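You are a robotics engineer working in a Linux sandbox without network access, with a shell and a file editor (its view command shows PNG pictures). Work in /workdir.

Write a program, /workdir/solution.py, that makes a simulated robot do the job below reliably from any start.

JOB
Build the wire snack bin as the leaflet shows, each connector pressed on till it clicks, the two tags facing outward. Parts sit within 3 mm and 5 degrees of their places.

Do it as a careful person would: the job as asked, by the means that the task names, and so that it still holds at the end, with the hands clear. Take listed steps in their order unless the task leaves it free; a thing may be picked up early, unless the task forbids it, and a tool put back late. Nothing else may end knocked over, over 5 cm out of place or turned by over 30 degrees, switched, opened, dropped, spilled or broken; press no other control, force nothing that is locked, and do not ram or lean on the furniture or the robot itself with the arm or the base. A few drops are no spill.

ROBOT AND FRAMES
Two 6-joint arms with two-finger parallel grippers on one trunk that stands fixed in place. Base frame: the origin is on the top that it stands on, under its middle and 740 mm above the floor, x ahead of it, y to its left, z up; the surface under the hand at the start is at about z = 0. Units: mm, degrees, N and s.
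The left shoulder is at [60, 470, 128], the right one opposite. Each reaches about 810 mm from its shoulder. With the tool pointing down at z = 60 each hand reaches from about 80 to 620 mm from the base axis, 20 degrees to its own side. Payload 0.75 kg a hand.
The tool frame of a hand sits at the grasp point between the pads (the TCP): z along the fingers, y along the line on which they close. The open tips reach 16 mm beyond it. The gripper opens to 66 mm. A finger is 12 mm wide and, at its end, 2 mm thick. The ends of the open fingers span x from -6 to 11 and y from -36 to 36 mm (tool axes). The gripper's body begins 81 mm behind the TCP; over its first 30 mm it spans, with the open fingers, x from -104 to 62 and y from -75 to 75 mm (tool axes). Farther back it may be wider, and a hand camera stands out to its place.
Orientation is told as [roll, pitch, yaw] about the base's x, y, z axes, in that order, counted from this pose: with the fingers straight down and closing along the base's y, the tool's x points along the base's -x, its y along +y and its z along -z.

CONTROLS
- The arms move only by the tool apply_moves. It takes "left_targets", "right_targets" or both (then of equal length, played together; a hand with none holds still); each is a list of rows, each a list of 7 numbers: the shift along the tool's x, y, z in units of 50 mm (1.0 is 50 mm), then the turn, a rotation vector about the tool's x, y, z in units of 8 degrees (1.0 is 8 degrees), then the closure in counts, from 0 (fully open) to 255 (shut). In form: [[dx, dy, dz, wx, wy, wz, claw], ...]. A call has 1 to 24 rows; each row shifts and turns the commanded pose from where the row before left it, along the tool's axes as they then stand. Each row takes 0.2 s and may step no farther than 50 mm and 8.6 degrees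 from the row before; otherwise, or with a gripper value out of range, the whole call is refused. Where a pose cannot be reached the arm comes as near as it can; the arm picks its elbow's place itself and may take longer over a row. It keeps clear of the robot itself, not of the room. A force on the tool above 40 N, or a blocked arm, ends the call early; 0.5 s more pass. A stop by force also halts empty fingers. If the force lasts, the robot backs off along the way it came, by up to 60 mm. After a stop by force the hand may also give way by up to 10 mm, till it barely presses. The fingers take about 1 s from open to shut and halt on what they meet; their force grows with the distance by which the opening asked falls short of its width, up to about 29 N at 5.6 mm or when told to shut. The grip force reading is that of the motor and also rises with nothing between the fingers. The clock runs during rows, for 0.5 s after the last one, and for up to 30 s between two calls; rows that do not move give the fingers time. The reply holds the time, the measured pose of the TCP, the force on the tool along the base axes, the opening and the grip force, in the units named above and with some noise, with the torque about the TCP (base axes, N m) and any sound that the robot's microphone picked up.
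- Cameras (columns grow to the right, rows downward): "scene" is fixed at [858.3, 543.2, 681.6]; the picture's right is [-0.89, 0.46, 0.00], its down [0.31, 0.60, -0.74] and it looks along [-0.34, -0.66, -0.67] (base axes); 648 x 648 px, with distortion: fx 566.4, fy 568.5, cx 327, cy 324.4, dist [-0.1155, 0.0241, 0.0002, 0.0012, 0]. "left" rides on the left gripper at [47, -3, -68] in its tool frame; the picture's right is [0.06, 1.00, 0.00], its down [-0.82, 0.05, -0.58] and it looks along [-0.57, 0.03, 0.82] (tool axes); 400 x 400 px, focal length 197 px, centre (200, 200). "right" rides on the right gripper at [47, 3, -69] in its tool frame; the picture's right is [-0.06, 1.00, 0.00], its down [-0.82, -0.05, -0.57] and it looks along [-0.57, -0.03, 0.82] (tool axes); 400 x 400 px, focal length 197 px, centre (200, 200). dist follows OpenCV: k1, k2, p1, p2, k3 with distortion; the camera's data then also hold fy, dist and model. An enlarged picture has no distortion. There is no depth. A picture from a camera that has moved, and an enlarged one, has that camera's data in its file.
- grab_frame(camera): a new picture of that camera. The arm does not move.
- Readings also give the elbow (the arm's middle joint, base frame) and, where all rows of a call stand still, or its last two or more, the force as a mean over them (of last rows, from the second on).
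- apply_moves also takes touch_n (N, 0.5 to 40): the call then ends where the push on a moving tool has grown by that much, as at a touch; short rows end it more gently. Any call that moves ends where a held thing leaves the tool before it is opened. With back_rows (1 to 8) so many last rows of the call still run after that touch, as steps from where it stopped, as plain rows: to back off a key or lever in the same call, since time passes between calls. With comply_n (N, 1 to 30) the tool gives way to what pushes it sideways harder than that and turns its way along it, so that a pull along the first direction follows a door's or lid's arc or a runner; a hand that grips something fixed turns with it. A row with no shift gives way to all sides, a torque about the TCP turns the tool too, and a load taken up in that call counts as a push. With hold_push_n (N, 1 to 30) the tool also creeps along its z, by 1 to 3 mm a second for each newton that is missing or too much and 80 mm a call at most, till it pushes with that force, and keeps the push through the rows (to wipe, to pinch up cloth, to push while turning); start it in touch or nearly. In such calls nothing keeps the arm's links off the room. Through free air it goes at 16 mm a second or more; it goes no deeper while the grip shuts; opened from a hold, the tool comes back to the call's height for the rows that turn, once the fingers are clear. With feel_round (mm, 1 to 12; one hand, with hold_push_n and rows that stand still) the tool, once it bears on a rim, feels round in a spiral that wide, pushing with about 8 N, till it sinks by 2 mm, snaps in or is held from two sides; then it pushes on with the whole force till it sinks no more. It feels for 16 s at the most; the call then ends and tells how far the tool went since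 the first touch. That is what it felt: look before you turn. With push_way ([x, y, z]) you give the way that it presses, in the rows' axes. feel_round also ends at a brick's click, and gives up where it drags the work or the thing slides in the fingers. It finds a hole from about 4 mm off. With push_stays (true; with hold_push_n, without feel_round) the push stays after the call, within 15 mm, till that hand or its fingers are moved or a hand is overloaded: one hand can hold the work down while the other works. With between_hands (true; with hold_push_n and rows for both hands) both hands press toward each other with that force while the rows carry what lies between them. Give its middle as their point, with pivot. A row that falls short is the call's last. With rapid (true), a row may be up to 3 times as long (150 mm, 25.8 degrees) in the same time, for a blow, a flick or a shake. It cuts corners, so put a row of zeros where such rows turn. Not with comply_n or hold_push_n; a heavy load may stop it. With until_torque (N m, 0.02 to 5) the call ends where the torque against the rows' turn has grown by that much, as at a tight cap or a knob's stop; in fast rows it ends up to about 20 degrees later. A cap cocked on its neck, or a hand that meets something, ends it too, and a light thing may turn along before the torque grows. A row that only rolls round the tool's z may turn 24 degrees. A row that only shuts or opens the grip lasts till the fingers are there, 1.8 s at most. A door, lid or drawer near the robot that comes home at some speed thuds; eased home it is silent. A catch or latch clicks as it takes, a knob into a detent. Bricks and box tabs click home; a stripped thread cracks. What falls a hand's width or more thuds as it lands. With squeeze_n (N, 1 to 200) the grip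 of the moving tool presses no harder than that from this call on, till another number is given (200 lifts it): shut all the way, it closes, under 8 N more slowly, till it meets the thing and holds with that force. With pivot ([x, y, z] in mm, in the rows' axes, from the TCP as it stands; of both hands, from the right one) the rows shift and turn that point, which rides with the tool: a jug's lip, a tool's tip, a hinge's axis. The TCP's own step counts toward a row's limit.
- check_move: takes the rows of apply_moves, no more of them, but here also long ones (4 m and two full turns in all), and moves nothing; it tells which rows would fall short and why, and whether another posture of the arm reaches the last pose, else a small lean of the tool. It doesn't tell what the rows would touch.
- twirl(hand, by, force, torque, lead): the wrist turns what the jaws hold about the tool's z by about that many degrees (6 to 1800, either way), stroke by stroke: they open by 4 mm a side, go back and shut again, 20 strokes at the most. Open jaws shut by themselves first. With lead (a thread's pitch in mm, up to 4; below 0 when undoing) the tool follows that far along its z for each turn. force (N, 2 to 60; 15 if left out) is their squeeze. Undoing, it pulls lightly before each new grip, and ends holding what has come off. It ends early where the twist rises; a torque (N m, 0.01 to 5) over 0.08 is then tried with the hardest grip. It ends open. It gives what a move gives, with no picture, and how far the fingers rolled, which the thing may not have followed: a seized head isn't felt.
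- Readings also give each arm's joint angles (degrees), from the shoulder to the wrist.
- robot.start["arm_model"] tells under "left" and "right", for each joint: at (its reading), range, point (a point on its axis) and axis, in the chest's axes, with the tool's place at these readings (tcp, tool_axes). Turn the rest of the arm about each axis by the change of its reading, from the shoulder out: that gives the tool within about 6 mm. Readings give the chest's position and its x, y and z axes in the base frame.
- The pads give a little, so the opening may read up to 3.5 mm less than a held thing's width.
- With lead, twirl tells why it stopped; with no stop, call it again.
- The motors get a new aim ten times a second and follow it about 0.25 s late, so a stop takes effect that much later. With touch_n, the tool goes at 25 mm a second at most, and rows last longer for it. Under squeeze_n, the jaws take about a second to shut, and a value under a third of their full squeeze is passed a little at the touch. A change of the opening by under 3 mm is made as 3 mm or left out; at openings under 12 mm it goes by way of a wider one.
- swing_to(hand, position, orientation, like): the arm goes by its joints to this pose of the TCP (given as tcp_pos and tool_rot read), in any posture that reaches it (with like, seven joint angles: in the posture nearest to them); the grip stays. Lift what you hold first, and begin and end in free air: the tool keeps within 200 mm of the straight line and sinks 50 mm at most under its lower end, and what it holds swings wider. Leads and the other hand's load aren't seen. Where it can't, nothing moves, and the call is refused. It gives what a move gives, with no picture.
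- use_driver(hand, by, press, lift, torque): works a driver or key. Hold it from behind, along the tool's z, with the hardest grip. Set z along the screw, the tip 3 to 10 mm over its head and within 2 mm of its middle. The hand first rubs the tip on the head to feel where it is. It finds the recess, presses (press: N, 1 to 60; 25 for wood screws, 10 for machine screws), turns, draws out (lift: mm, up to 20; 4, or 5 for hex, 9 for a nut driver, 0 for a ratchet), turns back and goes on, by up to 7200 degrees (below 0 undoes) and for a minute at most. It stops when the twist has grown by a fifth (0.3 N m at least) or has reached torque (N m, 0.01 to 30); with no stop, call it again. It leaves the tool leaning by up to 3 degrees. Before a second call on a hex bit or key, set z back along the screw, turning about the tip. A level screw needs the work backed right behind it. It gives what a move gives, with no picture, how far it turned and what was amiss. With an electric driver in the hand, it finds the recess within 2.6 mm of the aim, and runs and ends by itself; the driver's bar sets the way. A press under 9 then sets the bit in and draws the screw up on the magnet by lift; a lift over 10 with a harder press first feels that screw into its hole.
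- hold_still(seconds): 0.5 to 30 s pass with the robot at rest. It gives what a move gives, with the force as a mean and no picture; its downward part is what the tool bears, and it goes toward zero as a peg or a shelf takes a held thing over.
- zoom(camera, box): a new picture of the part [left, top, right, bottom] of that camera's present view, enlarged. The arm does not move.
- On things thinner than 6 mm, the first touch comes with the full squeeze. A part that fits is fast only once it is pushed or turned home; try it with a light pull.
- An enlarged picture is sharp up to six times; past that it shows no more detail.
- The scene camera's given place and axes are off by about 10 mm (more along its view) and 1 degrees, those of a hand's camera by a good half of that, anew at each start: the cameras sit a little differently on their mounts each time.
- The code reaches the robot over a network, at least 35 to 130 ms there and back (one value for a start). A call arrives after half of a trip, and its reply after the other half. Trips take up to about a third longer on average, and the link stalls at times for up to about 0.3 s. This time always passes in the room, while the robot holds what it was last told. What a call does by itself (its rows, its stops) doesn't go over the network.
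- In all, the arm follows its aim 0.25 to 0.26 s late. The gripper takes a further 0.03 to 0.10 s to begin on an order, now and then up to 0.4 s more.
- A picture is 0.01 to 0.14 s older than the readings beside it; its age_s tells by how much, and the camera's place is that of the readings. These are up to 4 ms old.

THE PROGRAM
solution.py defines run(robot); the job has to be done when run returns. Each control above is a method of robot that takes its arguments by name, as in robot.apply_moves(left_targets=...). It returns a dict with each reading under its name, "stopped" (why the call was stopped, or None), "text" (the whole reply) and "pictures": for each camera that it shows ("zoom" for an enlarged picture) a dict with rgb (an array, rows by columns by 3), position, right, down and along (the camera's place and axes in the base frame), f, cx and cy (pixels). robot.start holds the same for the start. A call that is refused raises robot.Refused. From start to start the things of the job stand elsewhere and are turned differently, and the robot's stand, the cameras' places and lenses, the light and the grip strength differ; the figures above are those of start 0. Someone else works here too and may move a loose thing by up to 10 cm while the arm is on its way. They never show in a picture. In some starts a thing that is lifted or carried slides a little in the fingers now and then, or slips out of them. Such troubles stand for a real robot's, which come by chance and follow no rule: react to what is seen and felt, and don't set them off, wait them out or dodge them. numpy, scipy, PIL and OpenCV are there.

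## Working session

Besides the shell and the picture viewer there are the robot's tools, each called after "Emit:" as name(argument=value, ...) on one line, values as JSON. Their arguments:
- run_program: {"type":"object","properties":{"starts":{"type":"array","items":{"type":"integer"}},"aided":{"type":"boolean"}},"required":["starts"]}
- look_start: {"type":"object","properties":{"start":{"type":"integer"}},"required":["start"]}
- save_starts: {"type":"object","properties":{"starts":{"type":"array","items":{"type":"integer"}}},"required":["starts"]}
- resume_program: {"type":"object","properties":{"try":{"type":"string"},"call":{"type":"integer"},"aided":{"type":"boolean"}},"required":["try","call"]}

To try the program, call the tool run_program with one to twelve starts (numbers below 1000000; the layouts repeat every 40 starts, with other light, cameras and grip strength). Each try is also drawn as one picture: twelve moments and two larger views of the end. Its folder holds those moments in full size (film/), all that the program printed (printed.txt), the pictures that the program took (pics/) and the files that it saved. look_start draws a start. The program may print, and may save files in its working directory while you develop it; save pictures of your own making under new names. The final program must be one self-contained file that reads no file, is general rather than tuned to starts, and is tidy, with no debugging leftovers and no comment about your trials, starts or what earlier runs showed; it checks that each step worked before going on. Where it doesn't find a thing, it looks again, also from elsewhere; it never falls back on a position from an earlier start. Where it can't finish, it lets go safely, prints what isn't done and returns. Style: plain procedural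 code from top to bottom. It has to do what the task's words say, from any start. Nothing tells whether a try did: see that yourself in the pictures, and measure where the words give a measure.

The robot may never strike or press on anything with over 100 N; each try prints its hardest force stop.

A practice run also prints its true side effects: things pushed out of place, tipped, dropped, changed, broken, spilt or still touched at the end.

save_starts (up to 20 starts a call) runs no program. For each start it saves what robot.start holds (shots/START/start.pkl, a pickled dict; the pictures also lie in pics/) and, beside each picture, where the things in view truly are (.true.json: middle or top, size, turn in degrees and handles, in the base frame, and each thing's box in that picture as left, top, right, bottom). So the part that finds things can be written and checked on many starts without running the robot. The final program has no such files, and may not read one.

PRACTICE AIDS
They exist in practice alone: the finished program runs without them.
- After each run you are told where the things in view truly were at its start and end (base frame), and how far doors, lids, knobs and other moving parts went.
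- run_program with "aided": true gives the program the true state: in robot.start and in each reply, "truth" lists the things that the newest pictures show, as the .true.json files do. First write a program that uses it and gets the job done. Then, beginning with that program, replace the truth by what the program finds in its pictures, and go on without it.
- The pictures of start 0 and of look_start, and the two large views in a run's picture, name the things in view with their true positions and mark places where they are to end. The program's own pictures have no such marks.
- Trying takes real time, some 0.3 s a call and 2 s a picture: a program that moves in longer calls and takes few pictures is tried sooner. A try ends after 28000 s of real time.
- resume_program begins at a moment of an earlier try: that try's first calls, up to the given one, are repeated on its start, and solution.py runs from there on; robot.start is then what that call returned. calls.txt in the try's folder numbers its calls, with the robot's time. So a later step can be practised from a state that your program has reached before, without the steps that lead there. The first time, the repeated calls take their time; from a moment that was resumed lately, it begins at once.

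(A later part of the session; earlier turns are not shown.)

```bash
cd /workdir && cat src/e_path.py src/f_find.py src/g_survey.py
```

```text
# ------------------------------------------------------------------ ways through the air


def other_arm(room, arm):
    return room.arms["left" if arm.side == "right" else "right"]


def bulk(arm):
    """The hand and what it holds, as balls in the tool frame."""
    if arm.held is None:
        return hand_balls(max(arm.width, arm.opening))
    return np.vstack([hand_balls(arm.width), moved_balls(arm.grip, arm.held.shape.balls)])


def clearance(room, arm, q, hand, leave_out=(), with_other_arm=True):
    """The least gap between the arm, at each of the joint angles q, and everything else."""
    balls = arm_balls(arm.side, q, hand)
    gap = gaps(solids_of(others(room, arm.held, *leave_out)), balls)
    if with_other_arm:
        other = other_arm(room, arm)
        theirs = arm_balls(other.side, other.q, hand_balls(other.width))
        between = (cdist(balls.reshape(-1, 4)[:, :3], theirs[:, :3]) - theirs[:, 3]).min(axis=1)
        gap = np.minimum(gap, between.reshape(gap.shape) - balls[..., 3])
    return gap.min(axis=-1)


def lifted(room, side, q):
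    """q itself and postures above it or nearer to the shoulder, to be passed on the way."""
    T = forward(side, q)
    inward = unit((SHOULDER[side] - T[:3, 3]) * [1, 1, 0])
    steps = [up * EZ + back * inward for up, back in ((50, 0), (40, 60), (130, 0), (130, 80))]
    options = np.vstack([joints_for(side, pose(p=steps) @ T, q), q + np.outer([15, 32], [0, -1, 0.3, 0, 0, 0])])
    return [q] + list(options[np.isfinite(posture_cost(options))])


def spare_room(room, arm, route, hand):
    """By how much the route keeps the distance that is asked of it, and its least gap."""
    path = [route[0]]
    for a, b in zip(route, route[1:]):
        path += list(np.linspace(a, b, 2 + int(np.abs(b - a) @ [10, 10, 8, 4, 4, 2.5] / 14))[1:])
    path = np.array(path)
    gap = clearance(room, arm, path, hand)
    gone = np.r_[0, np.cumsum(length(np.diff(forward(arm.side, path)[:, :3, 3], axis=0)))]
    asked = np.minimum(np.minimum(gap[0] + 0.2 * gone, gap[-1] + 0.2 * (gone[-1] - gone)) - 3, room.margin)
    return (gap - asked).min(), gap.min() - min(gap[0], gap[-1], 12)


def travel(room, arm, goal, opening=0.0):
    """Takes the arm to the joint angles `goal`, clear of everything; it arrives with the fingers that far open."""
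    arm.opening = min(arm.opening, opening)
    hand, start = bulk(arm), arm.q
    if np.isnan(goal).any() or clearance(room, arm, goal, hand) < -1.5:
        raise Setback(f"there is no room for the {arm.side} arm")
    routes = [[start, a, b, goal] for a in lifted(room, arm.side, start) for b in lifted(room, arm.side, goal)]
    routes.sort(key=lambda route: (np.abs(np.diff(route, axis=0)) @ [1, 1, 1, 0.2, 0.2, 0.1]).sum())
    for _ in range(120):
        route = routes[room.chance.integers(len(routes))][:4]
        share = room.chance.uniform(0.1, 0.9, 6)
        detour = route[1] + share * (route[2] - route[1]) + room.chance.normal(0, [12, 12, 12, 25, 20, 30])
        routes.append([start, route[1], np.clip(detour, JOINT_LOW, JOINT_HIGH), route[-1 if len(route) < 4 else 2], goal])
    best = (-10.0, None)
    for route in routes:
        spare, least = spare_room(room, arm, route, hand)
        if spare > best[0] and least > -3.5:
            best = (spare, route)
        if best[0] >= 0:
            break
    if best[1] is None:
        raise Setback(f"there is no free way for the {arm.side} arm")
    route = [q for q, before in zip(best[1][1:], best[1]) if np.abs(q - before).max() > 1e-6]
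    log("travel", arm.side, len(route), "spare", best[0], "goal", goal, brief(forward(arm.side, goal)))
    follow(room, arm, route, keep=0)
    if arm.opening < opening:
        set_fingers(room, arm, opening)


def camera_at(point, heading, slant, roll, distance):
    """A camera that looks at the point from that distance, `slant` from straight down."""
    R = about(2, heading) @ about(1, -np.asarray(slant)) @ np.array([-EY, -EX, -EZ]).T @ about(2, roll)
    return pose(R @ about(0, -12), point - R[..., 2] * np.asarray(distance)[..., None])


def viewpoints(room, arm, point, near, far, count=900):
    """Joint angles, in free air, from which the hand's camera has the point in sight."""
    heading, slant, roll, distance = room.chance.uniform([-90, 10, -130, near], [90, 65, 130, far], (count, 4)).T
    eyes = camera_at(point, bearing(point - SHOULDER[arm.side]) + heading, slant, roll, distance)
    q = joints_for(arm.side, eyes @ inverse(arm.mount))
    q = q[posture_cost(q) < 1.5][:250]
    return q[clearance(room, arm, q, hand_balls(FULL_OPENING)) > room.margin + 5] if len(q) else q


def park(room, arm):
    """Takes the arm to its own side, from where its camera sees the middle of the table."""
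    place = np.array([350, -500 * SIGN[arm.side], 290])
    goal = joints_for(arm.side, tool_pose(place, 68 * SIGN[arm.side], 40))
    if np.abs(arm.q - goal).max() > 4:
        travel(room, arm, goal, FULL_OPENING)

# ------------------------------------------------------------------ finding the things

BIG = ("floor", "rack", "board", "leaflet")
TAG_STANCES = ([shift(z=z) @ spin(0, side) for z in (5.5, 14.5) for side in (-90, 90)] + [shift(z=30), shift(z=36)]
               + [shift(z=12) @ spin(0, -90 + lean) for lean in (-16, 16)])
CONNECTOR_STANCES = np.array([shift(z=10), shift(z=19)]
                             + [shift(z=16.5) @ spin(2, a) @ spin(0, 22) for a in range(0, 360, 45)])


def things_of(room, kind):
    return [thing for thing in room.things if thing.kind == kind]


def outlooks(room, middle, half):
    """Views of a part of the table: first from the scene camera, then from the hands."""
    yield look(room, "scene", middle, half)
    for arm in sorted(room.arms.values(), key=lambda arm: length(middle - SHOULDER[arm.side])):
        options = viewpoints(room, arm, middle, min(half + 100, 350), min(half + 220, 500))
        for q in options[:2] if arm.held is None else ():
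            park(room, other_arm(room, arm))
            travel(room, arm, q, FULL_OPENING)
            yield look(room, arm.side, middle, half)


def search(room, view, thing, turns, middle, half, heights=(0,), doubt=RESTING):
    """Tries a big thing at its likeliest places in a view and leaves it at the best; gives how well it fits."""
    marks = marks_of(room, thing)
    if len(marks) > 300:
        marks = marks[(marks[:, RADIUS] != 1) & ((marks[:, RADIUS] == 0) | (marks[:, 2] > 70) | (marks[:, 2] < 3))]
    stances = [shift(z=z) @ spin(2, turned) for turned in turns for z in heights]
    tried = []
    taken = solids_of([other for other in others(room, thing) if other.base is None and other.kind in BIG])
    for rank, T in enumerate(sweep(view, marks[::1 + len(marks) // 200], stances, middle, half, 2.5, 5)):
        move_thing(room, thing, T)
        shown, share = fit(room, [view], [thing], [doubt], (5, 3, 1.5))[0]
        has_room = gaps(taken, np.r_[T[:2, 3], 40, 0]) > 39
        tried.append((has_room * shown * share ** 2 * (1 - 0.04 * rank), share * min(shown / 40, 1), thing.pose))
    log("search", thing.kind, view.camera, [(round(n), s, brief(T)[[0, 1, 2, 5]]) for n, s, T in tried[:3]])
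    _, share, T = max(tried, key=lambda each: each[0])
    move_thing(room, thing, T)
    return share


def find_big(room, thing, turns, middle, half, enough, **how):
    for view in outlooks(room, middle, max(half) + 60):
        if search(room, view, thing, turns, middle, half, **how) > enough:
            return view
    raise Setback(f"the {thing.kind} is not to be seen")


def lower_onto(room, thing, eye):
    """One picture leaves the distance open: the thing goes along the line of sight till it rests on something."""
    sight = thing.pose[:3, 3] - eye
    poses = pose(p=np.outer(np.arange(2, 45, 0.5) - thing.pose[2, 3], sight / sight[2])) @ thing.pose
    supports = solids_of(things_of(room, "board") + things_of(room, "rack"))
    supports = [column[supports[0][:, 2, 3] < BOARD_TOP] for column in supports]
    thing.pose = poses[np.argmax(gaps(supports, moved_balls(poses, thing.shape.balls)).min(axis=1) > -0.7)]


def fit_connector(room, views, connector, doubt, anchor=None):
    """Fits first its rims, then the turn of its slots."""
    fit(room, views, [connector], [(*doubt[:5], 0.1)], (6, 3, 1.5), anchor)
    connector.pose = best_pose(room, views, connector, connector.pose @ spin(2, np.arange(-45, 45, 2.0)))
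    return fit(room, views, [connector], [(*doubt[:5], 3)], (1.5, 1), anchor)[0]


def is_grey(view, connector):
    """Whether the top is plain grey all over."""
    face = carry(connector.pose, [(x, y, 10) for x in (-8, 0, 8) for y in (-8, 0, 8)])
    colours = sample(view.rgb, project(view, face)[0][None])[0] / view.white
    shade = np.sort(colours.mean(axis=1))
    return 0.15 < shade[4] < 0.95 and shade[7] < 1.3 * shade[2] and np.median(np.ptp(colours, axis=1)) < 0.3 * shade[4]


def find_connectors(room, view, middle, half):
    """Adds the loose connectors that a view shows and that are not known yet."""
    marks = SHAPES["connector"].marks
    rims = marks[(marks[:, FACE_A] != marks[:, FACE_B]).any(axis=1)]
    for T in sweep(view, rims, CONNECTOR_STANCES, middle, half, 1.6, 24):
        known = others(room, *things_of(room, "board"), *things_of(room, "rack"), *things_of(room, "tag"))
        if len(things_of(room, "connector")) < 6 and gaps(solids_of(known), np.r_[T[:2, 3], 19, 0]) > 8:
            connector = new_thing("connector", T)
            if is_grey(view, connector):
                shown, share = fit_connector(room, [view], connector, (5, 5, 1.5, 5, 5))
                lower_onto(room, connector, view.pose[:3, 3])
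                log("connector?", shown, share, brief(connector.pose))
                if shown > 35 and share > 0.62:
                    room.things.append(connector)


def body_and_ink(view, word, scale):
    """Where a picture shows the tag, and how much like lettering it looks there."""
    if (word, "ink") not in view.maps:
        coloured, kernel = (tint(view, word) > 0.5).astype(np.uint8), np.ones((int(3.5 * scale) | 1,) * 2, np.uint8)
        body = cv2.morphologyEx(coloured, cv2.MORPH_CLOSE, kernel, iterations=3)
        shade = view.logs.mean(axis=2)
        strokes = cv2.morphologyEx(shade, cv2.MORPH_CLOSE, kernel) - cv2.morphologyEx(shade, cv2.MORPH_OPEN, kernel)
        ink = cv2.blur(np.clip((strokes - 0.06) / 0.1, 0, 1) * cv2.erode(body, kernel), kernel.shape)
        view.maps[word, "ink"] = body, ink
    return view.maps[word, "ink"]


def tag_scores(room, views, tag, poses):
    """How well the tag's outline and lettering, at each of the poses, agree with the views."""
    boxes = tag.shape.solids + [LETTERING]
    solids = [(poses[:, None] @ np.array([box.pose for box in boxes])).reshape(-1, 4, 4),
              np.tile([box.half for box in boxes], (len(poses), 1)), np.zeros(4 * len(poses), bool)]
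    total = np.zeros(len(poses))
    for view in views:
        middle, scale = project(view, np.median(poses[:, :3, 3], axis=0))
        pixels = middle + scale * np.stack(np.meshgrid(*[np.linspace(-39, 39, 32)] * 2), axis=-1)
        body, ink = body_and_ink(view, tag.word, scale)
        body, ink = sample(body, pixels).ravel() > 0, sample(ink, pixels).ravel()
        eye, rays = view.pose[:3, 3], rays_through(view, pixels.reshape(-1, 2))
        free = np.where(body, np.inf, free_sight(eye, rays, solids_of(others(room, tag), opaque_only=True), view.robot))
        own = depths(solids, eye, rays).reshape(len(poses), 4, -1)
        hit = own[:, :3].min(axis=1) < free
        letters = hit & body & (own[:, 3] < own[:, :3].min(axis=1))
        total += ((hit & body).sum(1) + 1 + letters @ (2 * ink - 0.8)) / ((hit | body).sum(1) + 1)
    return total / len(views)


def patches(view, word):
    """Pixels in the middle of the patches that have the tag's colour and about its size, largest first."""
    _, _, stats, _ = cv2.connectedComponentsWithStats((tint(view, word) > 0.5).astype(np.uint8))
    middles = stats[1:, :2] + stats[1:, 2:4] / 2
    spots = spot_at(view, middles, 20)
    areas = stats[1:, 4] / project(view, spots)[1] ** 2
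    fitting = (areas > 200) & (areas < 3200) & (np.abs(spots - WORK_MIDDLE)[:, :2] < WORK_HALF + 40).all(axis=1)
    return middles[fitting][np.argsort(-areas[fitting])]


def place_tag(room, views, tag, pixel, anchor=None):
    """Works out how the tag stands or lies whose middle the first view shows at that pixel."""
    poses = spin(2, np.arange(0, 360, 12.0))[:, None] @ np.array(TAG_STANCES)
    poses = poses.reshape(-1, 4, 4)
    poses[:, :3, 3] = spot_at(views[0], pixel, poses[:, 2, 3])
    scores, tried = tag_scores(room, views, tag, poses), []
    for _ in range(7):
        tag.pose = poses[np.argmax(scores)]
        scores[apart(tag.pose, poses)[1] < 30] = -1
        fit(room, views, [tag], [(8, 8, 8, 6, 6, 6)], (6, 3, 1.5), anchor)
        if len(views) == 1:
            lower_onto(room, tag, views[0].pose[:3, 3])
        tried.append((tag_scores(room, views, tag, tag.pose[None])[0], tag.pose))
    log("tag?", tag.word, [(s, brief(T)) for s, T in sorted(tried, key=lambda pair: -pair[0])[:3]])
    score, tag.pose = max(tried, key=lambda pair: pair[0])
    return score


def find_tag(room, view, word):
    """Adds the tag, if the view shows it."""
    for pixel in patches(view, word)[:3]:
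        spot, tag = spot_at(view, pixel, 20), new_thing("tag", np.eye(4), word)
        close = look(room, view.camera, spot, 60)
        if place_tag(room, [close], tag, project(close, spot)[0]) > 0.66:
            room.things.append(tag)
            return

# ------------------------------------------------------------------ taking stock and calibrating


def add_thing(room, kind, T=np.eye(4), base=None):
    room.things.append(new_thing(kind, T, base=base))
    return room.things[-1]


def level_scene(room, view, things):
    """Corrects the scene camera's height and tilt by things that stand on the table."""
    if view.camera == "scene":
        view.doubt = np.array([12, 12, 16, 1, 1, 1])
        fit(room, [view], things, [RESTING] * len(things), (5, 3, 1.5))
        room.scene_pose = view.pose


def survey(room):
    """Clears the view and finds the floor, the rack of grids, the leaflet and the board."""
    for arm in room.arms.values():
        resync(room, arm)
        place = np.r_[arm.tool[:2, 3], 340]
        raised = joints_for(arm.side, tool_pose(place, bearing(place - SHOULDER[arm.side]), 35), arm.q)
        follow(room, arm, [np.r_[raised[:5], arm.q[5]]] if np.isfinite(raised).all() else [], keep=0)
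        park(room, arm)
    room.floor = add_thing(room, "floor")
    view = find_big(room, room.floor, np.arange(0, 180, 2), WORK_MIDDLE, WORK_HALF, 0.8, doubt=(30, 30, 30, 2, 2, 8))
    room.floor.pose = pose(about(2, bearing(room.floor.pose[:3, 0])),
                           spot_at(view, project(view, room.floor.pose[:3, 3])[0], 0))
    level_scene(room, view, [room.floor])
    room.rack = add_thing(room, "rack")
    for slot in RACK_SLOTS:
        add_thing(room, "grid", slot, room.rack)
    view = find_big(room, room.rack, np.arange(-90, 90, 2), WORK_MIDDLE, WORK_HALF, 0.7)
    level_scene(room, view, [room.floor, room.rack])
    find_big(room, add_thing(room, "leaflet"), np.arange(-45, 45), np.array([280, 30, 100]), (160, 400), 0.5,
             doubt=(15, 15, 2, 0.3, 2, 5))
    find_big(room, add_thing(room, "board"), np.arange(0, 360, 2), WORK_MIDDLE, WORK_HALF, 0.2)


def solve_calibration(room, sightings, first_floor):
    """Finds the joints' offsets, the cameras' mounts and the floor's place that explain all sightings of it."""
    feet = np.c_[FEET, np.zeros(len(FEET))]
    doubt = np.array([20, 20, 1.5] + [1.5, 1.5, 1.5, 3, 3, 3, 5, 5, 5, 0.5, 0.5, 0.5] * 2)

    def unpack(x):
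        return (shift(x[0], x[1]) @ first_floor @ spin(2, x[2]),
                {side: (own[:6], room.arms[side].told_mount @ nudge(own[6:] * TO_RADIANS))
                 for side, own in zip(SIDES, x[3:].reshape(2, 12))})

    def errors(x):
        floor, arms = unpack(x)
        listed = [0.8 * x / doubt]
        for side, reading, seen in sightings:
            expected = carry(inverse(forward(side, reading + arms[side][0]) @ arms[side][1]) @ floor, feet)
            listed.append(((unit(expected) - unit(carry(seen, feet))) * length(expected)[:, None]).ravel())
        return np.concatenate(listed)

    solution = least_squares(errors, room.calibration, loss="soft_l1", f_scale=1.5, x_scale=doubt, ftol=1e-5)
    room.calibration = solution.x
    floor, arms = unpack(solution.x)
    for side, arm in room.arms.items():
        arm.q = arm.q - arm.offset + arms[side][0]
        arm.offset, arm.mount = arms[side]
        arm.tool = forward(side, arm.q)
    change = floor @ inverse(room.floor.pose)
    room.scene_pose = change @ room.scene_pose
    for thing in room.things:
        thing.pose = change @ thing.pose
    return np.sqrt((solution.fun[len(doubt):].reshape(len(sightings), -1) ** 2).mean(axis=1))


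def calibrate(room):
    """Each hand's camera looks at the floor from postures as unlike each other as may be."""
    sightings, floor, first_floor = [], room.floor, room.floor.pose
    for arm in room.arms.values():
        options = viewpoints(room, arm, floor.pose[:3, 3], 200, 430, 3000)
        visited, seen_before = [], len(sightings)
        while len(sightings) < seen_before + 9:
            if len(visited) == min(15, len(options)):
                raise Setback(f"the {arm.side} hand's camera does not find the floor")
            novelty = cdist(options * [2, 1.5, 1.5, 1, 1, 0.6], np.array(visited or [arm.q]) * [2, 1.5, 1.5, 1, 1, 0.6])
            visited.append(options[np.argmax(novelty.min(axis=1)) if visited else np.argmin(novelty)])
            travel(room, arm, visited[-1], FULL_OPENING)
            known = floor.pose
            view = look(room, arm.side, known[:3, 3], 190)
            share = search(room, view, floor, bearing(known[:3, 0]) + np.arange(-8, 9, 2), known[:3, 3], (55, 55),
                           heights=(-16, -8, 0, 8, 16), doubt=(30, 30, 30, 5, 5, 8))
            seen, floor.pose = inverse(view.taken_at) @ floor.pose, known
            if share > 0.88:
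                sightings.append((arm.side, arm.q - arm.offset, seen))
                misfit = solve_calibration(room, sightings, first_floor)
                log("calibration", arm.side, misfit * 10, brief(floor.pose))
        park(room, arm)
    log("calibrated", room.calibration)


def find_small_things(room):
    """Looks for the connectors and tags that are not known, first round the board, then all over."""
    areas = [(things_of(room, "board")[0].pose[:3, 3], 210)]
    areas += [(WORK_MIDDLE + y * EY, 240) for y in (0, -380, 380)]
    views = [(outlooks(room, middle, half), middle, half) for middle, half in areas]
    for _, (outlook, middle, half) in itertools.product(range(3), views):
        words = [word for word in TAG_SEATS if all(tag.word != word for tag in things_of(room, "tag"))]
        if not words and len(things_of(room, "connector")) == 6:
            return
        view = next(outlook, None)
        if view is not None and len(things_of(room, "connector")) < 6:
            find_connectors(room, view, middle, (half, half))
        for word in words if view is not None else ():
            find_tag(room, view, word)


def new_room(robot):
    start = robot.start
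    room = SimpleNamespace(robot=robot, arms={side: new_arm(start, side) for side in SIDES}, lenses=start["pictures"],
                           scene_pose=camera_pose(start["pictures"]["scene"]), white={}, calibration=np.zeros(27),
                           things=[], grasps={}, floor=None, rack=None, clicks=0, margin=45.0, unrest=0.0,
                           chance=np.random.default_rng(0))
    take_in(room, start)
    return room
```

```bash
cd /workdir && cat src/h_plan.py src/i_act.py
```

```text
# ------------------------------------------------------------------ choosing grasps
# A part gets to its seat by a chain of holds (an arm and a grasp). From one hold to the next it is
# handed over in the air or put down on the table.

LIFT, HOVER, BACK_OFF = 34.0, 22.0, 45.0
PAD = 6.5  # from the TCP to the middle of the pads
DROP = {"grid": 0.0, "connector": 6.0, "tag": 3.0}  # how far above its seat a part is let go


def grasp(R, point, depth, opening, width, cost=0.0):
    """Both ways round of the pinch that has the tool's point (0, 0, depth) at `point` of the part."""
    return [(pose(R @ about(2, flip), point) @ shift(z=-depth), opening, width, cost) for flip in (0, 180)]


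def grid_grasps():
    """Pinches of a frame wire. A hand that leans out of the grid's plane puts a fingertip through a cell."""
    stances = [(x, tilt, 0) for x in (-30, 0, 30) for tilt in range(-60, 61, 15)]
    stances += [(tilt / 17, tilt, lean) for tilt in (-24, 0, 24) for lean in (-28, -15, 15, 28)]
    return [way for edge in (0, 90, 180, 270) for x, tilt, lean in stances
            for way in grasp(about(1, edge) @ about(0, lean) @ about(1, tilt) @ TOOL_DOWN, about(1, edge) @ (x, 0, 56),
                             PAD, 22, 2.9, abs(x) / 120 + (tilt / 90) ** 2 + abs(lean) * (30 + abs(tilt)) / 1000)]


def connector_grasps():
    return [way for corner in (45, 135, 225, 315) for aside in (-12, 0, 12) for tilt in (0, 15, 28, 40, 50, 58)
            for way in grasp(about(2, corner + aside) @ about(1, -tilt) @ TOOL_DOWN, (0, 0, 3), 10, 48, 34.8,
                             abs(aside) / 40 + (tilt / 60) ** 4)[:1 + (tilt > 35)]]


def tag_grasps():
    """Across the bar's thickness; across the width, at the bar or in the middle; across the length."""
    ways = [way for x in (-12, 0, 12) for tilt in range(-75, 76, 15)
            for way in grasp(about(1, tilt) @ TOOL_DOWN, (x, 0, 15.5), 10, 24, 10, abs(x) / 60 + (tilt / 110) ** 2)]
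    for lean in range(-30, 136, 15):
        R = about(0, lean) @ about(2, 90) @ TOOL_DOWN
        y = 3.5 - 6 * abs(R[2, 2]) if lean > 20 else 0
        ways += grasp(R, (0, y, 10.5 + 6 * abs(R[1, 2])), 16, 56, 43, 0.4)
        ways += grasp(R, (0, y, 0), 16, 56, 43, 0.3) if lean > 40 else []
    for swing in range(-45, 46, 15):
        ways += grasp(about(2, swing) @ about(0, -90), (0, 3.5 - 6 * abs(math.sin(math.radians(swing))), 0), 16, 54, 41, 0.5)
    return ways


def meeting_costs(grasps):
    """For each grasp of the left hand and each of the right: the cost of handing over, and where to meet."""
    y, yaw, lean, roll = every((-60, 0, 60), (70, 90, 110, 250, 270, 290), (-25, 0, 25), range(0, 360, 30))
    meetings = pose(about(2, yaw) @ about(0, lean) @ about(1, roll), np.c_[np.full(len(y), 430), y, np.full(len(y), 290)])
    tools = meetings[:, None] @ grasps.pose
    left, right = (np.maximum(posture_cost(joints_for(side, tools)), posture_cost(joints_for(side, tools @ shift(z=-BACK_OFF))))
                   + np.where((tools[..., 2, 2] < 0.1) & (SIGN[side] * tools[..., 1, 2] > 0), 0, np.inf) for side in SIDES)
    best = np.array([np.argmin(column[:, None] + right, axis=0) for column in left.T])
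    cost = left[best, np.arange(len(best))[:, None]] + right[best, np.arange(len(best))]
    hands = moved_balls(grasps.pose, grasps.hand)[:, ::2]
    for own, row in zip(hands, cost):
        theirs = hands[np.isfinite(row)]
        gap = (cdist(theirs.reshape(-1, 4)[:, :3], own[:, :3]) - own[:, 3]).min(axis=1).reshape(theirs.shape[:2]) - theirs[..., 3]
        row[np.isfinite(row)] += crowding(gap.min(axis=1, initial=99) / 5)
    return cost, meetings[best]


def grasps_for(room, kind):
    """The grasps of a kind of part; the palms are made bigger to keep their distance."""
    if kind not in room.grasps:
        listed = {"grid": grid_grasps, "connector": connector_grasps, "tag": tag_grasps}[kind]()
        poses, openings, widths, costs = map(np.array, zip(*listed))
        hands = np.array([hand_balls(opening) for opening in openings])
        hands[:, -len(PALM):, 3] += 5
        own = solids_of([new_thing(kind, shift(1000, 0, 1000))])
        free = gaps(own, moved_balls(shift(1000, 0, 1000) @ poses, hands[:, -len(PALM):])).min(axis=1) > 0
        grasps = SimpleNamespace(pose=poses[free], opening=openings[free], width=widths[free], cost=costs[free], hand=hands[free])
        grasps.swap, grasps.meeting = meeting_costs(grasps) if kind != "connector" else (np.full((free.sum(),) * 2, np.inf), None)
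        room.grasps[kind] = grasps
    return room.grasps[kind]


def crowding(gap):
    """The cost of working with so small a gap."""
    return np.where(gap > 0.8, 2 * np.maximum(1 - gap / 7, 0) ** 2, np.inf)


def ways_at(tools, rise):
    """The tool's poses at a part, lifted from there and backed off from there."""
    return np.stack([tools, shift(z=rise) @ tools, tools @ shift(z=-BACK_OFF)])


def reach_costs(side, tools, rise):
    q = joints_for(side, ways_at(tools, rise))
    cost = posture_cost(q)
    return np.where(np.abs(q - q[0]).max(axis=(0, -1)) < 45, 0.7 * cost[0] + 0.3 * cost.max(axis=0), np.inf)


def rests_for(room, thing):
    """Poses on free parts of the table at which a connector or a tag may be put down."""
    if thing.kind == "grid":
        return np.zeros((0, 4, 4))
    step, turns, lying = (30, (0, 30, 60), shift(z=10)) if thing.kind == "connector" else \
        (45, range(0, 360, 30), shift(z=5.5) @ spin(0, -90))
    x, y = every(range(290, 590, step), range(-240, 480, step))
    spots = np.c_[x, y, np.full(len(x), 70), np.zeros(len(x))]
    flat = solids_of(others(room, thing))
    spots = spots[(gaps(flat, spots * [1, 1, 0, 0] + [0, 0, 8, 0], 60, False) > 42) & (gaps(flat, spots, 60, False) > 42)]
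    return (pose(p=spots[:, :3] * [1, 1, 0])[:, None] @ spin(2, np.array(turns)) @ lying).reshape(-1, 4, 4)


def cheapest_chain(cost, swap, sources, sinks):
    """The nodes of the cheapest chain, and its cost. The first nodes are the holds, the others the places."""
    count = len(swap)
    places, holds = np.nonzero(np.isfinite(cost))
    left, right = np.nonzero(np.isfinite(swap))
    graph = coo_matrix((np.r_[cost[places, holds] + 0.8, swap[left, right] + 1.5],
                        (np.r_[places + 2 * count, left], np.r_[holds, right + count])), shape=(len(cost) + 2 * count,) * 2)
    totals, before, _ = dijkstra(graph.tocsr(), False, sources, return_predecessors=True, min_only=True)
    nodes = [sinks[np.argmin(totals[sinks])]]
    while before[nodes[0]] >= 0:
        nodes.insert(0, before[nodes[0]])
    return nodes, totals[nodes[-1]]


def plan(room, thing, seat):
    """The next step on the cheapest way of bringing the thing to its seat."""
    grasps, holder = grasps_for(room, thing.kind), holder_of(room, thing)
    arms, count, poses = list(room.arms.values()), len(grasps.pose), grasps.pose.copy()
    picks = np.zeros((0, 4, 4)) if holder else thing.pose[None]
    seats = shift(z=DROP[thing.kind]) @ room.floor.pose @ seat @ thing.shape.alike
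    sources = 2 * count + np.arange(len(picks))
    if holder:
        far, wide = apart(poses, inverse(holder.grip))
        poses[np.argmin(far + wide)] = inverse(holder.grip)
        sources = [np.argmin(far + wide) + count * (holder is arms[1])]
    for rests in (np.zeros((0, 4, 4)), None):
        places = np.concatenate([picks, seats, rests_for(room, thing) if rests is None else rests])
        rises = np.where((np.arange(len(places)) - len(picks)) // len(seats) == 0, HOVER - DROP[thing.kind], LIFT)
        tools = places[:, None] @ poses
        cost = np.array([np.hstack([reach_costs(side, row, rise) + grasps.cost for side in SIDES]) for row, rise in zip(tools, rises)])
        cost += room.chance.uniform(0, room.unrest, cost.shape)
        swap, checked = grasps.swap + room.chance.uniform(0, room.unrest, grasps.swap.shape), set()
        while True:
            nodes, total = cheapest_chain(cost, swap, sources, 2 * count + len(picks) + np.arange(len(seats)))
            unchecked = {(max(pair) - 2 * count, min(pair) // count) for pair in zip(nodes, nodes[1:]) if max(pair) >= 2 * count} - checked
            if not unchecked:
                break
            checked |= unchecked
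            for place, a in unchecked:
                row = cost[place, a * count:(a + 1) * count]
                fair = np.isfinite(row)
                q = joints_for(SIDES[a], ways_at(tools[place, fair], rises[place]))
                row[fair] += crowding(clearance(room, arms[a], q, grasps.hand[fair], [thing], False).min(axis=0))
        if total < (4.5 if holder is None else 3.0):
            break
    log("plan", thing.kind, "cost", total, "checked", len(checked), "of", len(places),
        [(SIDES[n // count], int(n % count), brief(poses[n % count])) if n < 2 * count else brief(places[n - 2 * count]) for n in nodes])
    if not np.isfinite(total):
        raise Setback(f"no grasp brings the {thing.kind} to its place")
    step, *later = [SimpleNamespace(arm=arms[node // count], tool=poses[node % count], total=total,
                                    opening=grasps.opening[node % count], width=grasps.width[node % count])
                    for node in nodes if node < 2 * count]
    if holder is None:
        step.action = "pick"
    elif nodes[1] < 2 * count:
        step.action, step.place = "hand over", grasps.meeting[min(nodes[:2]), max(nodes[:2]) - count]
        step.next = later[0]
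    elif nodes[1] < 2 * count + len(seats):
        step.action, step.place = "fit", seat @ thing.shape.alike[nodes[1] - 2 * count]
    else:
        step.action, step.place = "put down", places[nodes[1] - 2 * count]
    return step


def holder_of(room, thing):
    return next((arm for arm in room.arms.values() if arm.held is thing), None)


def press_options(room, connector_pose):
    """Cost, arm and tool pose of the best way to press on a connector's top with the tips of the shut fingers."""
    heading, tilt, flip = every(range(0, 360, 10), range(6, 61, 6), (0, 180))
    tips = np.c_[np.where(flip, -6, 6), np.zeros(len(flip)), np.full(len(flip), 16)]
    tools = tool_pose(carry(connector_pose, (0, 0, 10)), heading, tilt) @ spin(2, flip) @ pose(p=-tips)
    options = []
    for arm in room.arms.values():
        cost = reach_costs(arm.side, tools, LIFT) + (tilt / 50) ** 2 + room.chance.uniform(0, room.unrest, len(tilt))
        best = np.argsort(cost)[:min(np.isfinite(cost).sum(), 30)]
        if len(best):
            gap = clearance(room, arm, joints_for(arm.side, shift(z=12) @ tools[best]), hand_balls(0), (), False)
            options += zip(cost[best] + crowding(gap - 6), itertools.repeat(arm), tools[best], tips[best])
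    return min(options, key=lambda option: option[0], default=(np.inf,) * 4)

# ------------------------------------------------------------------ looking closely

HELD = {"grid": (6, 1, 6, 2, 6, 2), "connector": (2, 2, 2, 0.7, 0.7, 0.05), "tag": (4, 4, 4, 5, 5, 5)}
AT_REST = {"grid": (2, 2, 1, 2, 1, 1), "connector": (6, 6, 3, 3, 3, 3), "tag": (5, 5, 5, 4, 4, 4)}
SPAN = {"grid": 100, "connector": 55, "tag": 60}  # how much of the surroundings a close look takes in
ENOUGH = {"grid": 0.7, "connector": 0.5, "tag": 0.4}  # the share of a part's marks that has to fit


def views_of(room, arm, middle, half):
    """Pictures of a spot: from this hand, the scene camera and the other hand, as far as they face it."""
    return [look(room, camera, middle, half) for camera in (arm.side, "scene", other_arm(room, arm).side)
            if unit(carry(inverse(eye_of(room, camera)), middle))[2] > 0.72]


def confirm(thing, shown, share):
    log("  seen", thing.kind, shown, share, brief(thing.pose), true_of(thing))
    if shown < 15 or share < ENOUGH.get(thing.kind, 0.7):
        raise Setback(f"the {thing.kind} is not where it should be")


def inspect(room, thing):
    """A close, slanting look at a connector or a tag tells how it is turned."""
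    middle = thing.pose[:3, 3]
    arm = min(room.arms.values(), key=lambda arm: length(middle - SHOULDER[arm.side]))
    park(room, other_arm(room, arm))
    options = viewpoints(room, arm, middle, 140, 240)
    if len(options):
        sights = carry(forward(arm.side, options), arm.mount[:3, 3]) - middle
        hidden = depths(solids_of(others(room, thing), opaque_only=True), middle, unit(sights), -8).min(axis=0) < 140
        cost = 3 * hidden + 4 * np.abs(unit(sights)[:, 2] - 0.55) + np.abs(options - arm.q).max(axis=1) / 100
        travel(room, arm, options[np.argmin(cost)], FULL_OPENING)
    views = [look(room, camera, middle, 55) for camera in (arm.side, "scene")]
    if thing.kind == "connector":
        locate(room, views, thing, (6, 6, 4, 6, 6, 0.1))
        confirm(thing, *fit_connector(room, views, thing, (6, 6, 4, 6, 6), arm.side))
    else:
        pixels = patches(views[0], thing.word)
        if not len(pixels) or place_tag(room, views, thing, pixels[0], arm.side) < 0.66:
            raise Setback("the tag is not where it should be")


def ways_to_slide(arm):
    """How a held part may have moved: between the pads, and a grid also round the wire that they pinch."""
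    pads = arm.tool @ shift(z=PAD)
    x, z, swung = every(np.arange(-12, 13, 2), np.arange(-8, 9, 2), np.arange(-30, 31, 2.5))
    ways = [pose(about(1, swung), np.c_[x, 0 * x, z])]
    if arm.held.kind == "grid":
        wire = arm.grip[:3, 2 * np.argmin(np.abs(carry(inverse(arm.grip), PAD * EZ)[::2]))]
        ways.append(pose(Rotation.from_rotvec(np.outer(np.arange(-25, 25, 0.5), wire), degrees=True).as_matrix()))
    return [pads @ way @ inverse(pads) for way in ways]


def gauge(room, arm, views, also=()):
    """Measures how the part lies in the fingers, and where the things in `also` stand."""
    thing = arm.held
    doubts = [HELD[thing.kind]] + [RESTING] * len(also)
    for each in also:
        confirm(each, *locate(room, views, each))
    results = fit(room, views, [thing, *also], doubts, (5, 2.5, 1.2), views[0].camera)
    if results[0][1] < ENOUGH[thing.kind] + 0.15:
        first, thing.pose = thing.pose, arm.tool @ arm.grip
        for _ in range(2):
            for slides in ways_to_slide(arm):
                thing.pose = best_pose(room, views, thing, slides @ thing.pose)
        again = fit(room, views, [thing, *also], doubts, (3, 1.2), views[0].camera)
        log("  slid?", results[0], again[0], brief(inverse(first) @ thing.pose))
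        if again[0][1] > results[0][1]:
            results = again
        else:
            thing.pose = first
    confirm(thing, *results[0])
    log("  grip change", step_of(inverse(arm.grip) @ inverse(arm.tool) @ thing.pose) / TO_RADIANS, [step_of(inverse(v.taken_at) @ v.pose) / TO_RADIANS for v in views])
    arm.grip = inverse(arm.tool) @ thing.pose


# ------------------------------------------------------------------ handling the parts


def close_in(room, arm, T):
    """The last stretch to a grasp, along the fingers."""
    way = T[:3, 2]
    glide(room, arm, T @ shift(z=-24))
    settle(room, arm, T @ shift(z=-16), way, across=1.2, along=4)
    if ease_to(room, arm, T, way, step=6) > 3:
        raise Setback(f"the {arm.side} hand meets something")
    settle(room, arm, T, way, across=1.0, along=1.5, tries=4)


def shut_on(room, thing, step, T):
    arm = step.arm
    set_fingers(room, arm, 0)
    log("  shut", arm.width, "for", step.width, miss(arm, T, ORIGIN))
    if not -2.5 < arm.width - step.width < 2.5:
        raise Setback(f"the fingers do not have the {thing.kind} as they should")
    x, _, z = (inverse(arm.tool) @ T)[:3, 3]
    arm.held, arm.grip, thing.base = thing, shift(x, 0, z) @ inverse(step.tool), None


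def let_go(room, arm, opening):
    relax(room, arm)
    arm.held = None
    set_fingers(room, arm, opening)
    glide(room, arm, arm.tool @ shift(z=-18))
    glide(room, arm, arm.tool @ shift(z=18 - BACK_OFF))


def pick_up(room, thing, step):
    arm = step.arm
    park(room, other_arm(room, arm))
    travel(room, arm, joints_for(arm.side, thing.pose @ step.tool @ shift(z=-BACK_OFF)), step.opening)
    views = views_of(room, arm, thing.pose[:3, 3], SPAN[thing.kind])
    if thing.base is room.rack:
        confirm(room.rack, *locate(room, views, room.rack))
        confirm(thing, *fit(room, views, [thing, room.rack], [AT_REST["grid"], RESTING], (2, 1.2), arm.side)[0])
    else:
        confirm(thing, *locate(room, views, thing, AT_REST[thing.kind]))
    T = thing.pose @ step.tool
    close_in(room, arm, T)
    shut_on(room, thing, step, T)
    if ease_to(room, arm, shift(z=LIFT) @ arm.tool, EZ, step=12, near=3, limit=14) > 8:
        raise Setback(f"the {thing.kind} does not come free")


def hand_over(room, thing, step):
    giver = holder_of(room, thing)
    taker = other_arm(room, giver)
    park(room, taker)
    travel(room, giver, joints_for(giver.side, step.place @ inverse(giver.grip)))
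    gauge(room, giver, views_of(room, giver, thing.pose[:3, 3], SPAN[thing.kind]))
    travel(room, taker, joints_for(taker.side, thing.pose @ step.next.tool @ shift(z=-BACK_OFF)), step.next.opening)
    gauge(room, giver, views_of(room, taker, thing.pose[:3, 3], SPAN[thing.kind]))
    T = thing.pose @ step.next.tool
    close_in(room, taker, T)
    shut_on(room, thing, step.next, T)
    let_go(room, giver, step.opening)
    park(room, giver)


def put_down(room, thing, step):
    arm, T = step.arm, step.place @ inverse(step.arm.grip)
    park(room, other_arm(room, arm))
    travel(room, arm, joints_for(arm.side, shift(z=LIFT) @ T))
    gauge(room, arm, views_of(room, arm, thing.pose[:3, 3], SPAN[thing.kind]))
    T = step.place @ inverse(arm.grip)
    glide(room, arm, shift(z=12) @ T)
    ease_to(room, arm, shift(z=-0.5) @ T, -EZ, step=4, limit=4)
    let_go(room, arm, step.opening)


def roomy_approach(room, arm, T):
    """Joint angles a little above T, to the side that has the most room."""
    ways = np.vstack([about(2, np.arange(0, 360, 30)) @ (34, 0, 22), 40 * EZ])
    q = joints_for(arm.side, pose(p=np.array([0.3, 0.65, 1])[:, None, None] * ways) @ T, joints_for(arm.side, T))
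    cost = posture_cost(q).max(axis=0)
    fair = np.isfinite(cost)
    if not fair.any():
        raise Setback(f"the {arm.side} arm cannot reach that far")
    cost[fair] -= np.minimum(clearance(room, arm, q[:, fair], bulk(arm)), 24).sum(axis=0) / 6
    return q[-1, np.argmin(cost)]


def off_seat(room, thing, seat):
    """Shift (the floor's axes) and angle between a part and its seat."""
    far, wide = apart(room.floor.pose @ seat @ thing.shape.alike, thing.pose)
    return carry(inverse(room.floor.pose), thing.pose[:3, 3]) - seat[:3, 3], wide.min()


def fit_in(room, thing, step):
    """Lowers the part onto its seat. A tag comes from outside, so that its long leg leads it onto the wire."""
    arm, floor, drop = step.arm, room.floor, DROP[thing.kind]
    outside, inside = (5.0, 0.8) if thing.kind == "tag" else (0.0, 0.0)

    def tool_at(height, inward=0.0):
        return floor.pose @ shift(0, inward, height) @ step.place @ inverse(arm.grip)

    def check():
        middle = thing.pose[:3, 3] - 25 * EZ * (thing.kind == "grid")
        gauge(room, arm, views_of(room, arm, middle, SPAN[thing.kind] + 15), [floor])
        return carry(inverse(arm.tool), thing.pose[:3, 3] - 56 * EZ * (thing.kind == "grid"))

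    park(room, other_arm(room, arm))
    travel(room, arm, roomy_approach(room, arm, tool_at(HOVER, -outside)))
    lowest = check()
    for _ in range(3):
        glide(room, arm, tool_at(HOVER + 2, -outside))
        settle(room, arm, tool_at(HOVER, -outside), -EZ, lowest, across=1.0)
        lowest = check()
        settle(room, arm, tool_at(HOVER - 2, inside), -EZ, lowest)
        left = ease_to(room, arm, tool_at(drop - 1, inside), -EZ, lowest, step=2.5, limit=6)
        relax(room, arm)
        lowest = check()
        off, angle = off_seat(room, thing, step.place)
        log("  lowered", left, off, angle)
        if length(off[:2]) < 2.5 and off[2] < drop + 3 and angle < (2.5 if thing.kind == "grid" else 8):
            let_go(room, arm, step.opening)
            thing.pose, thing.base, thing.seat = floor.pose @ step.place, floor, step.place
            return
        ease_to(room, arm, shift(z=HOVER - off[2]) @ arm.tool, EZ, step=8, near=2)
    raise Setback(f"the {thing.kind} does not go onto its seat")


def check_seated(room, arm, thing, high=0.0):
    """Looks whether a part sits on its seat, or at most `high` above it."""
    views = views_of(room, arm, thing.pose[:3, 3], SPAN[thing.kind] + 15)
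    confirm(room.floor, *locate(room, views, room.floor))
    results = fit(room, views, [thing, room.floor], [(2, 2, 3, 2, 2, 2), RESTING], (4, 2, 1.2), arm.side)
    confirm(thing, *results[0])
    off, angle = off_seat(room, thing, thing.seat)
    log("  seated", off, angle)
    if length(off - np.clip(off[2], 0, high) * EZ) > 2.8 or angle > 4.5 + high:
        thing.base = None
        raise Setback(f"the {thing.kind} does not sit right")


def press_home(room, connector):
    """Presses on a connector with the tips of the shut fingers, harder and harder till it clicks."""
    cost, arm, T, tip = press_options(room, room.floor.pose @ connector.seat)
    if not np.isfinite(cost):
        raise Setback("no hand reaches the connector's top")
    tool = inverse(room.floor.pose) @ T
    park(room, other_arm(room, arm))
    travel(room, arm, joints_for(arm.side, shift(z=LIFT) @ T))
    check_seated(room, arm, connector, DROP["connector"] + 2)
    T, clicks = room.floor.pose @ tool, room.clicks
    glide(room, arm, shift(z=14) @ T)
    settle(room, arm, shift(z=10) @ T, -EZ, tip, across=1.0)
    ease_to(room, arm, shift(z=-4) @ T, -EZ, tip, step=3, limit=4)
    for force in (10, 14, 17, 20, 23, 26, 29, 31, 33, 35, 36):
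        if room.clicks == clicks and length(miss(arm, T, tip)[:2]) < 9:
            push(room, arm, T, -force * EZ)
            log("  push", force, arm.force, miss(arm, T, tip))
    connector.clicked = room.clicks > clicks
    relax(room, arm)
    glide(room, arm, shift(z=LIFT) @ arm.tool)
    if not connector.clicked:
        raise Setback("the connector does not click")
    check_seated(room, arm, connector)


def bring(room, thing, seat):
    """Takes a part to its seat, hold by hold."""
    actions = {"pick": pick_up, "hand over": hand_over, "put down": put_down, "fit": fit_in}
    for _ in range(8):
        if thing.kind != "grid" and holder_of(room, thing) is None:
            inspect(room, thing)
        step = plan(room, thing, seat)
        log("STEP", step.action, thing.kind, step.arm.side)
        actions[step.action](room, thing, step)
        if step.action == "fit":
            return check_seated(room, step.arm, thing, DROP["connector"] + 2 if thing.kind == "connector" else 0)
    raise Setback(f"the {thing.kind} does not get to its seat")
```

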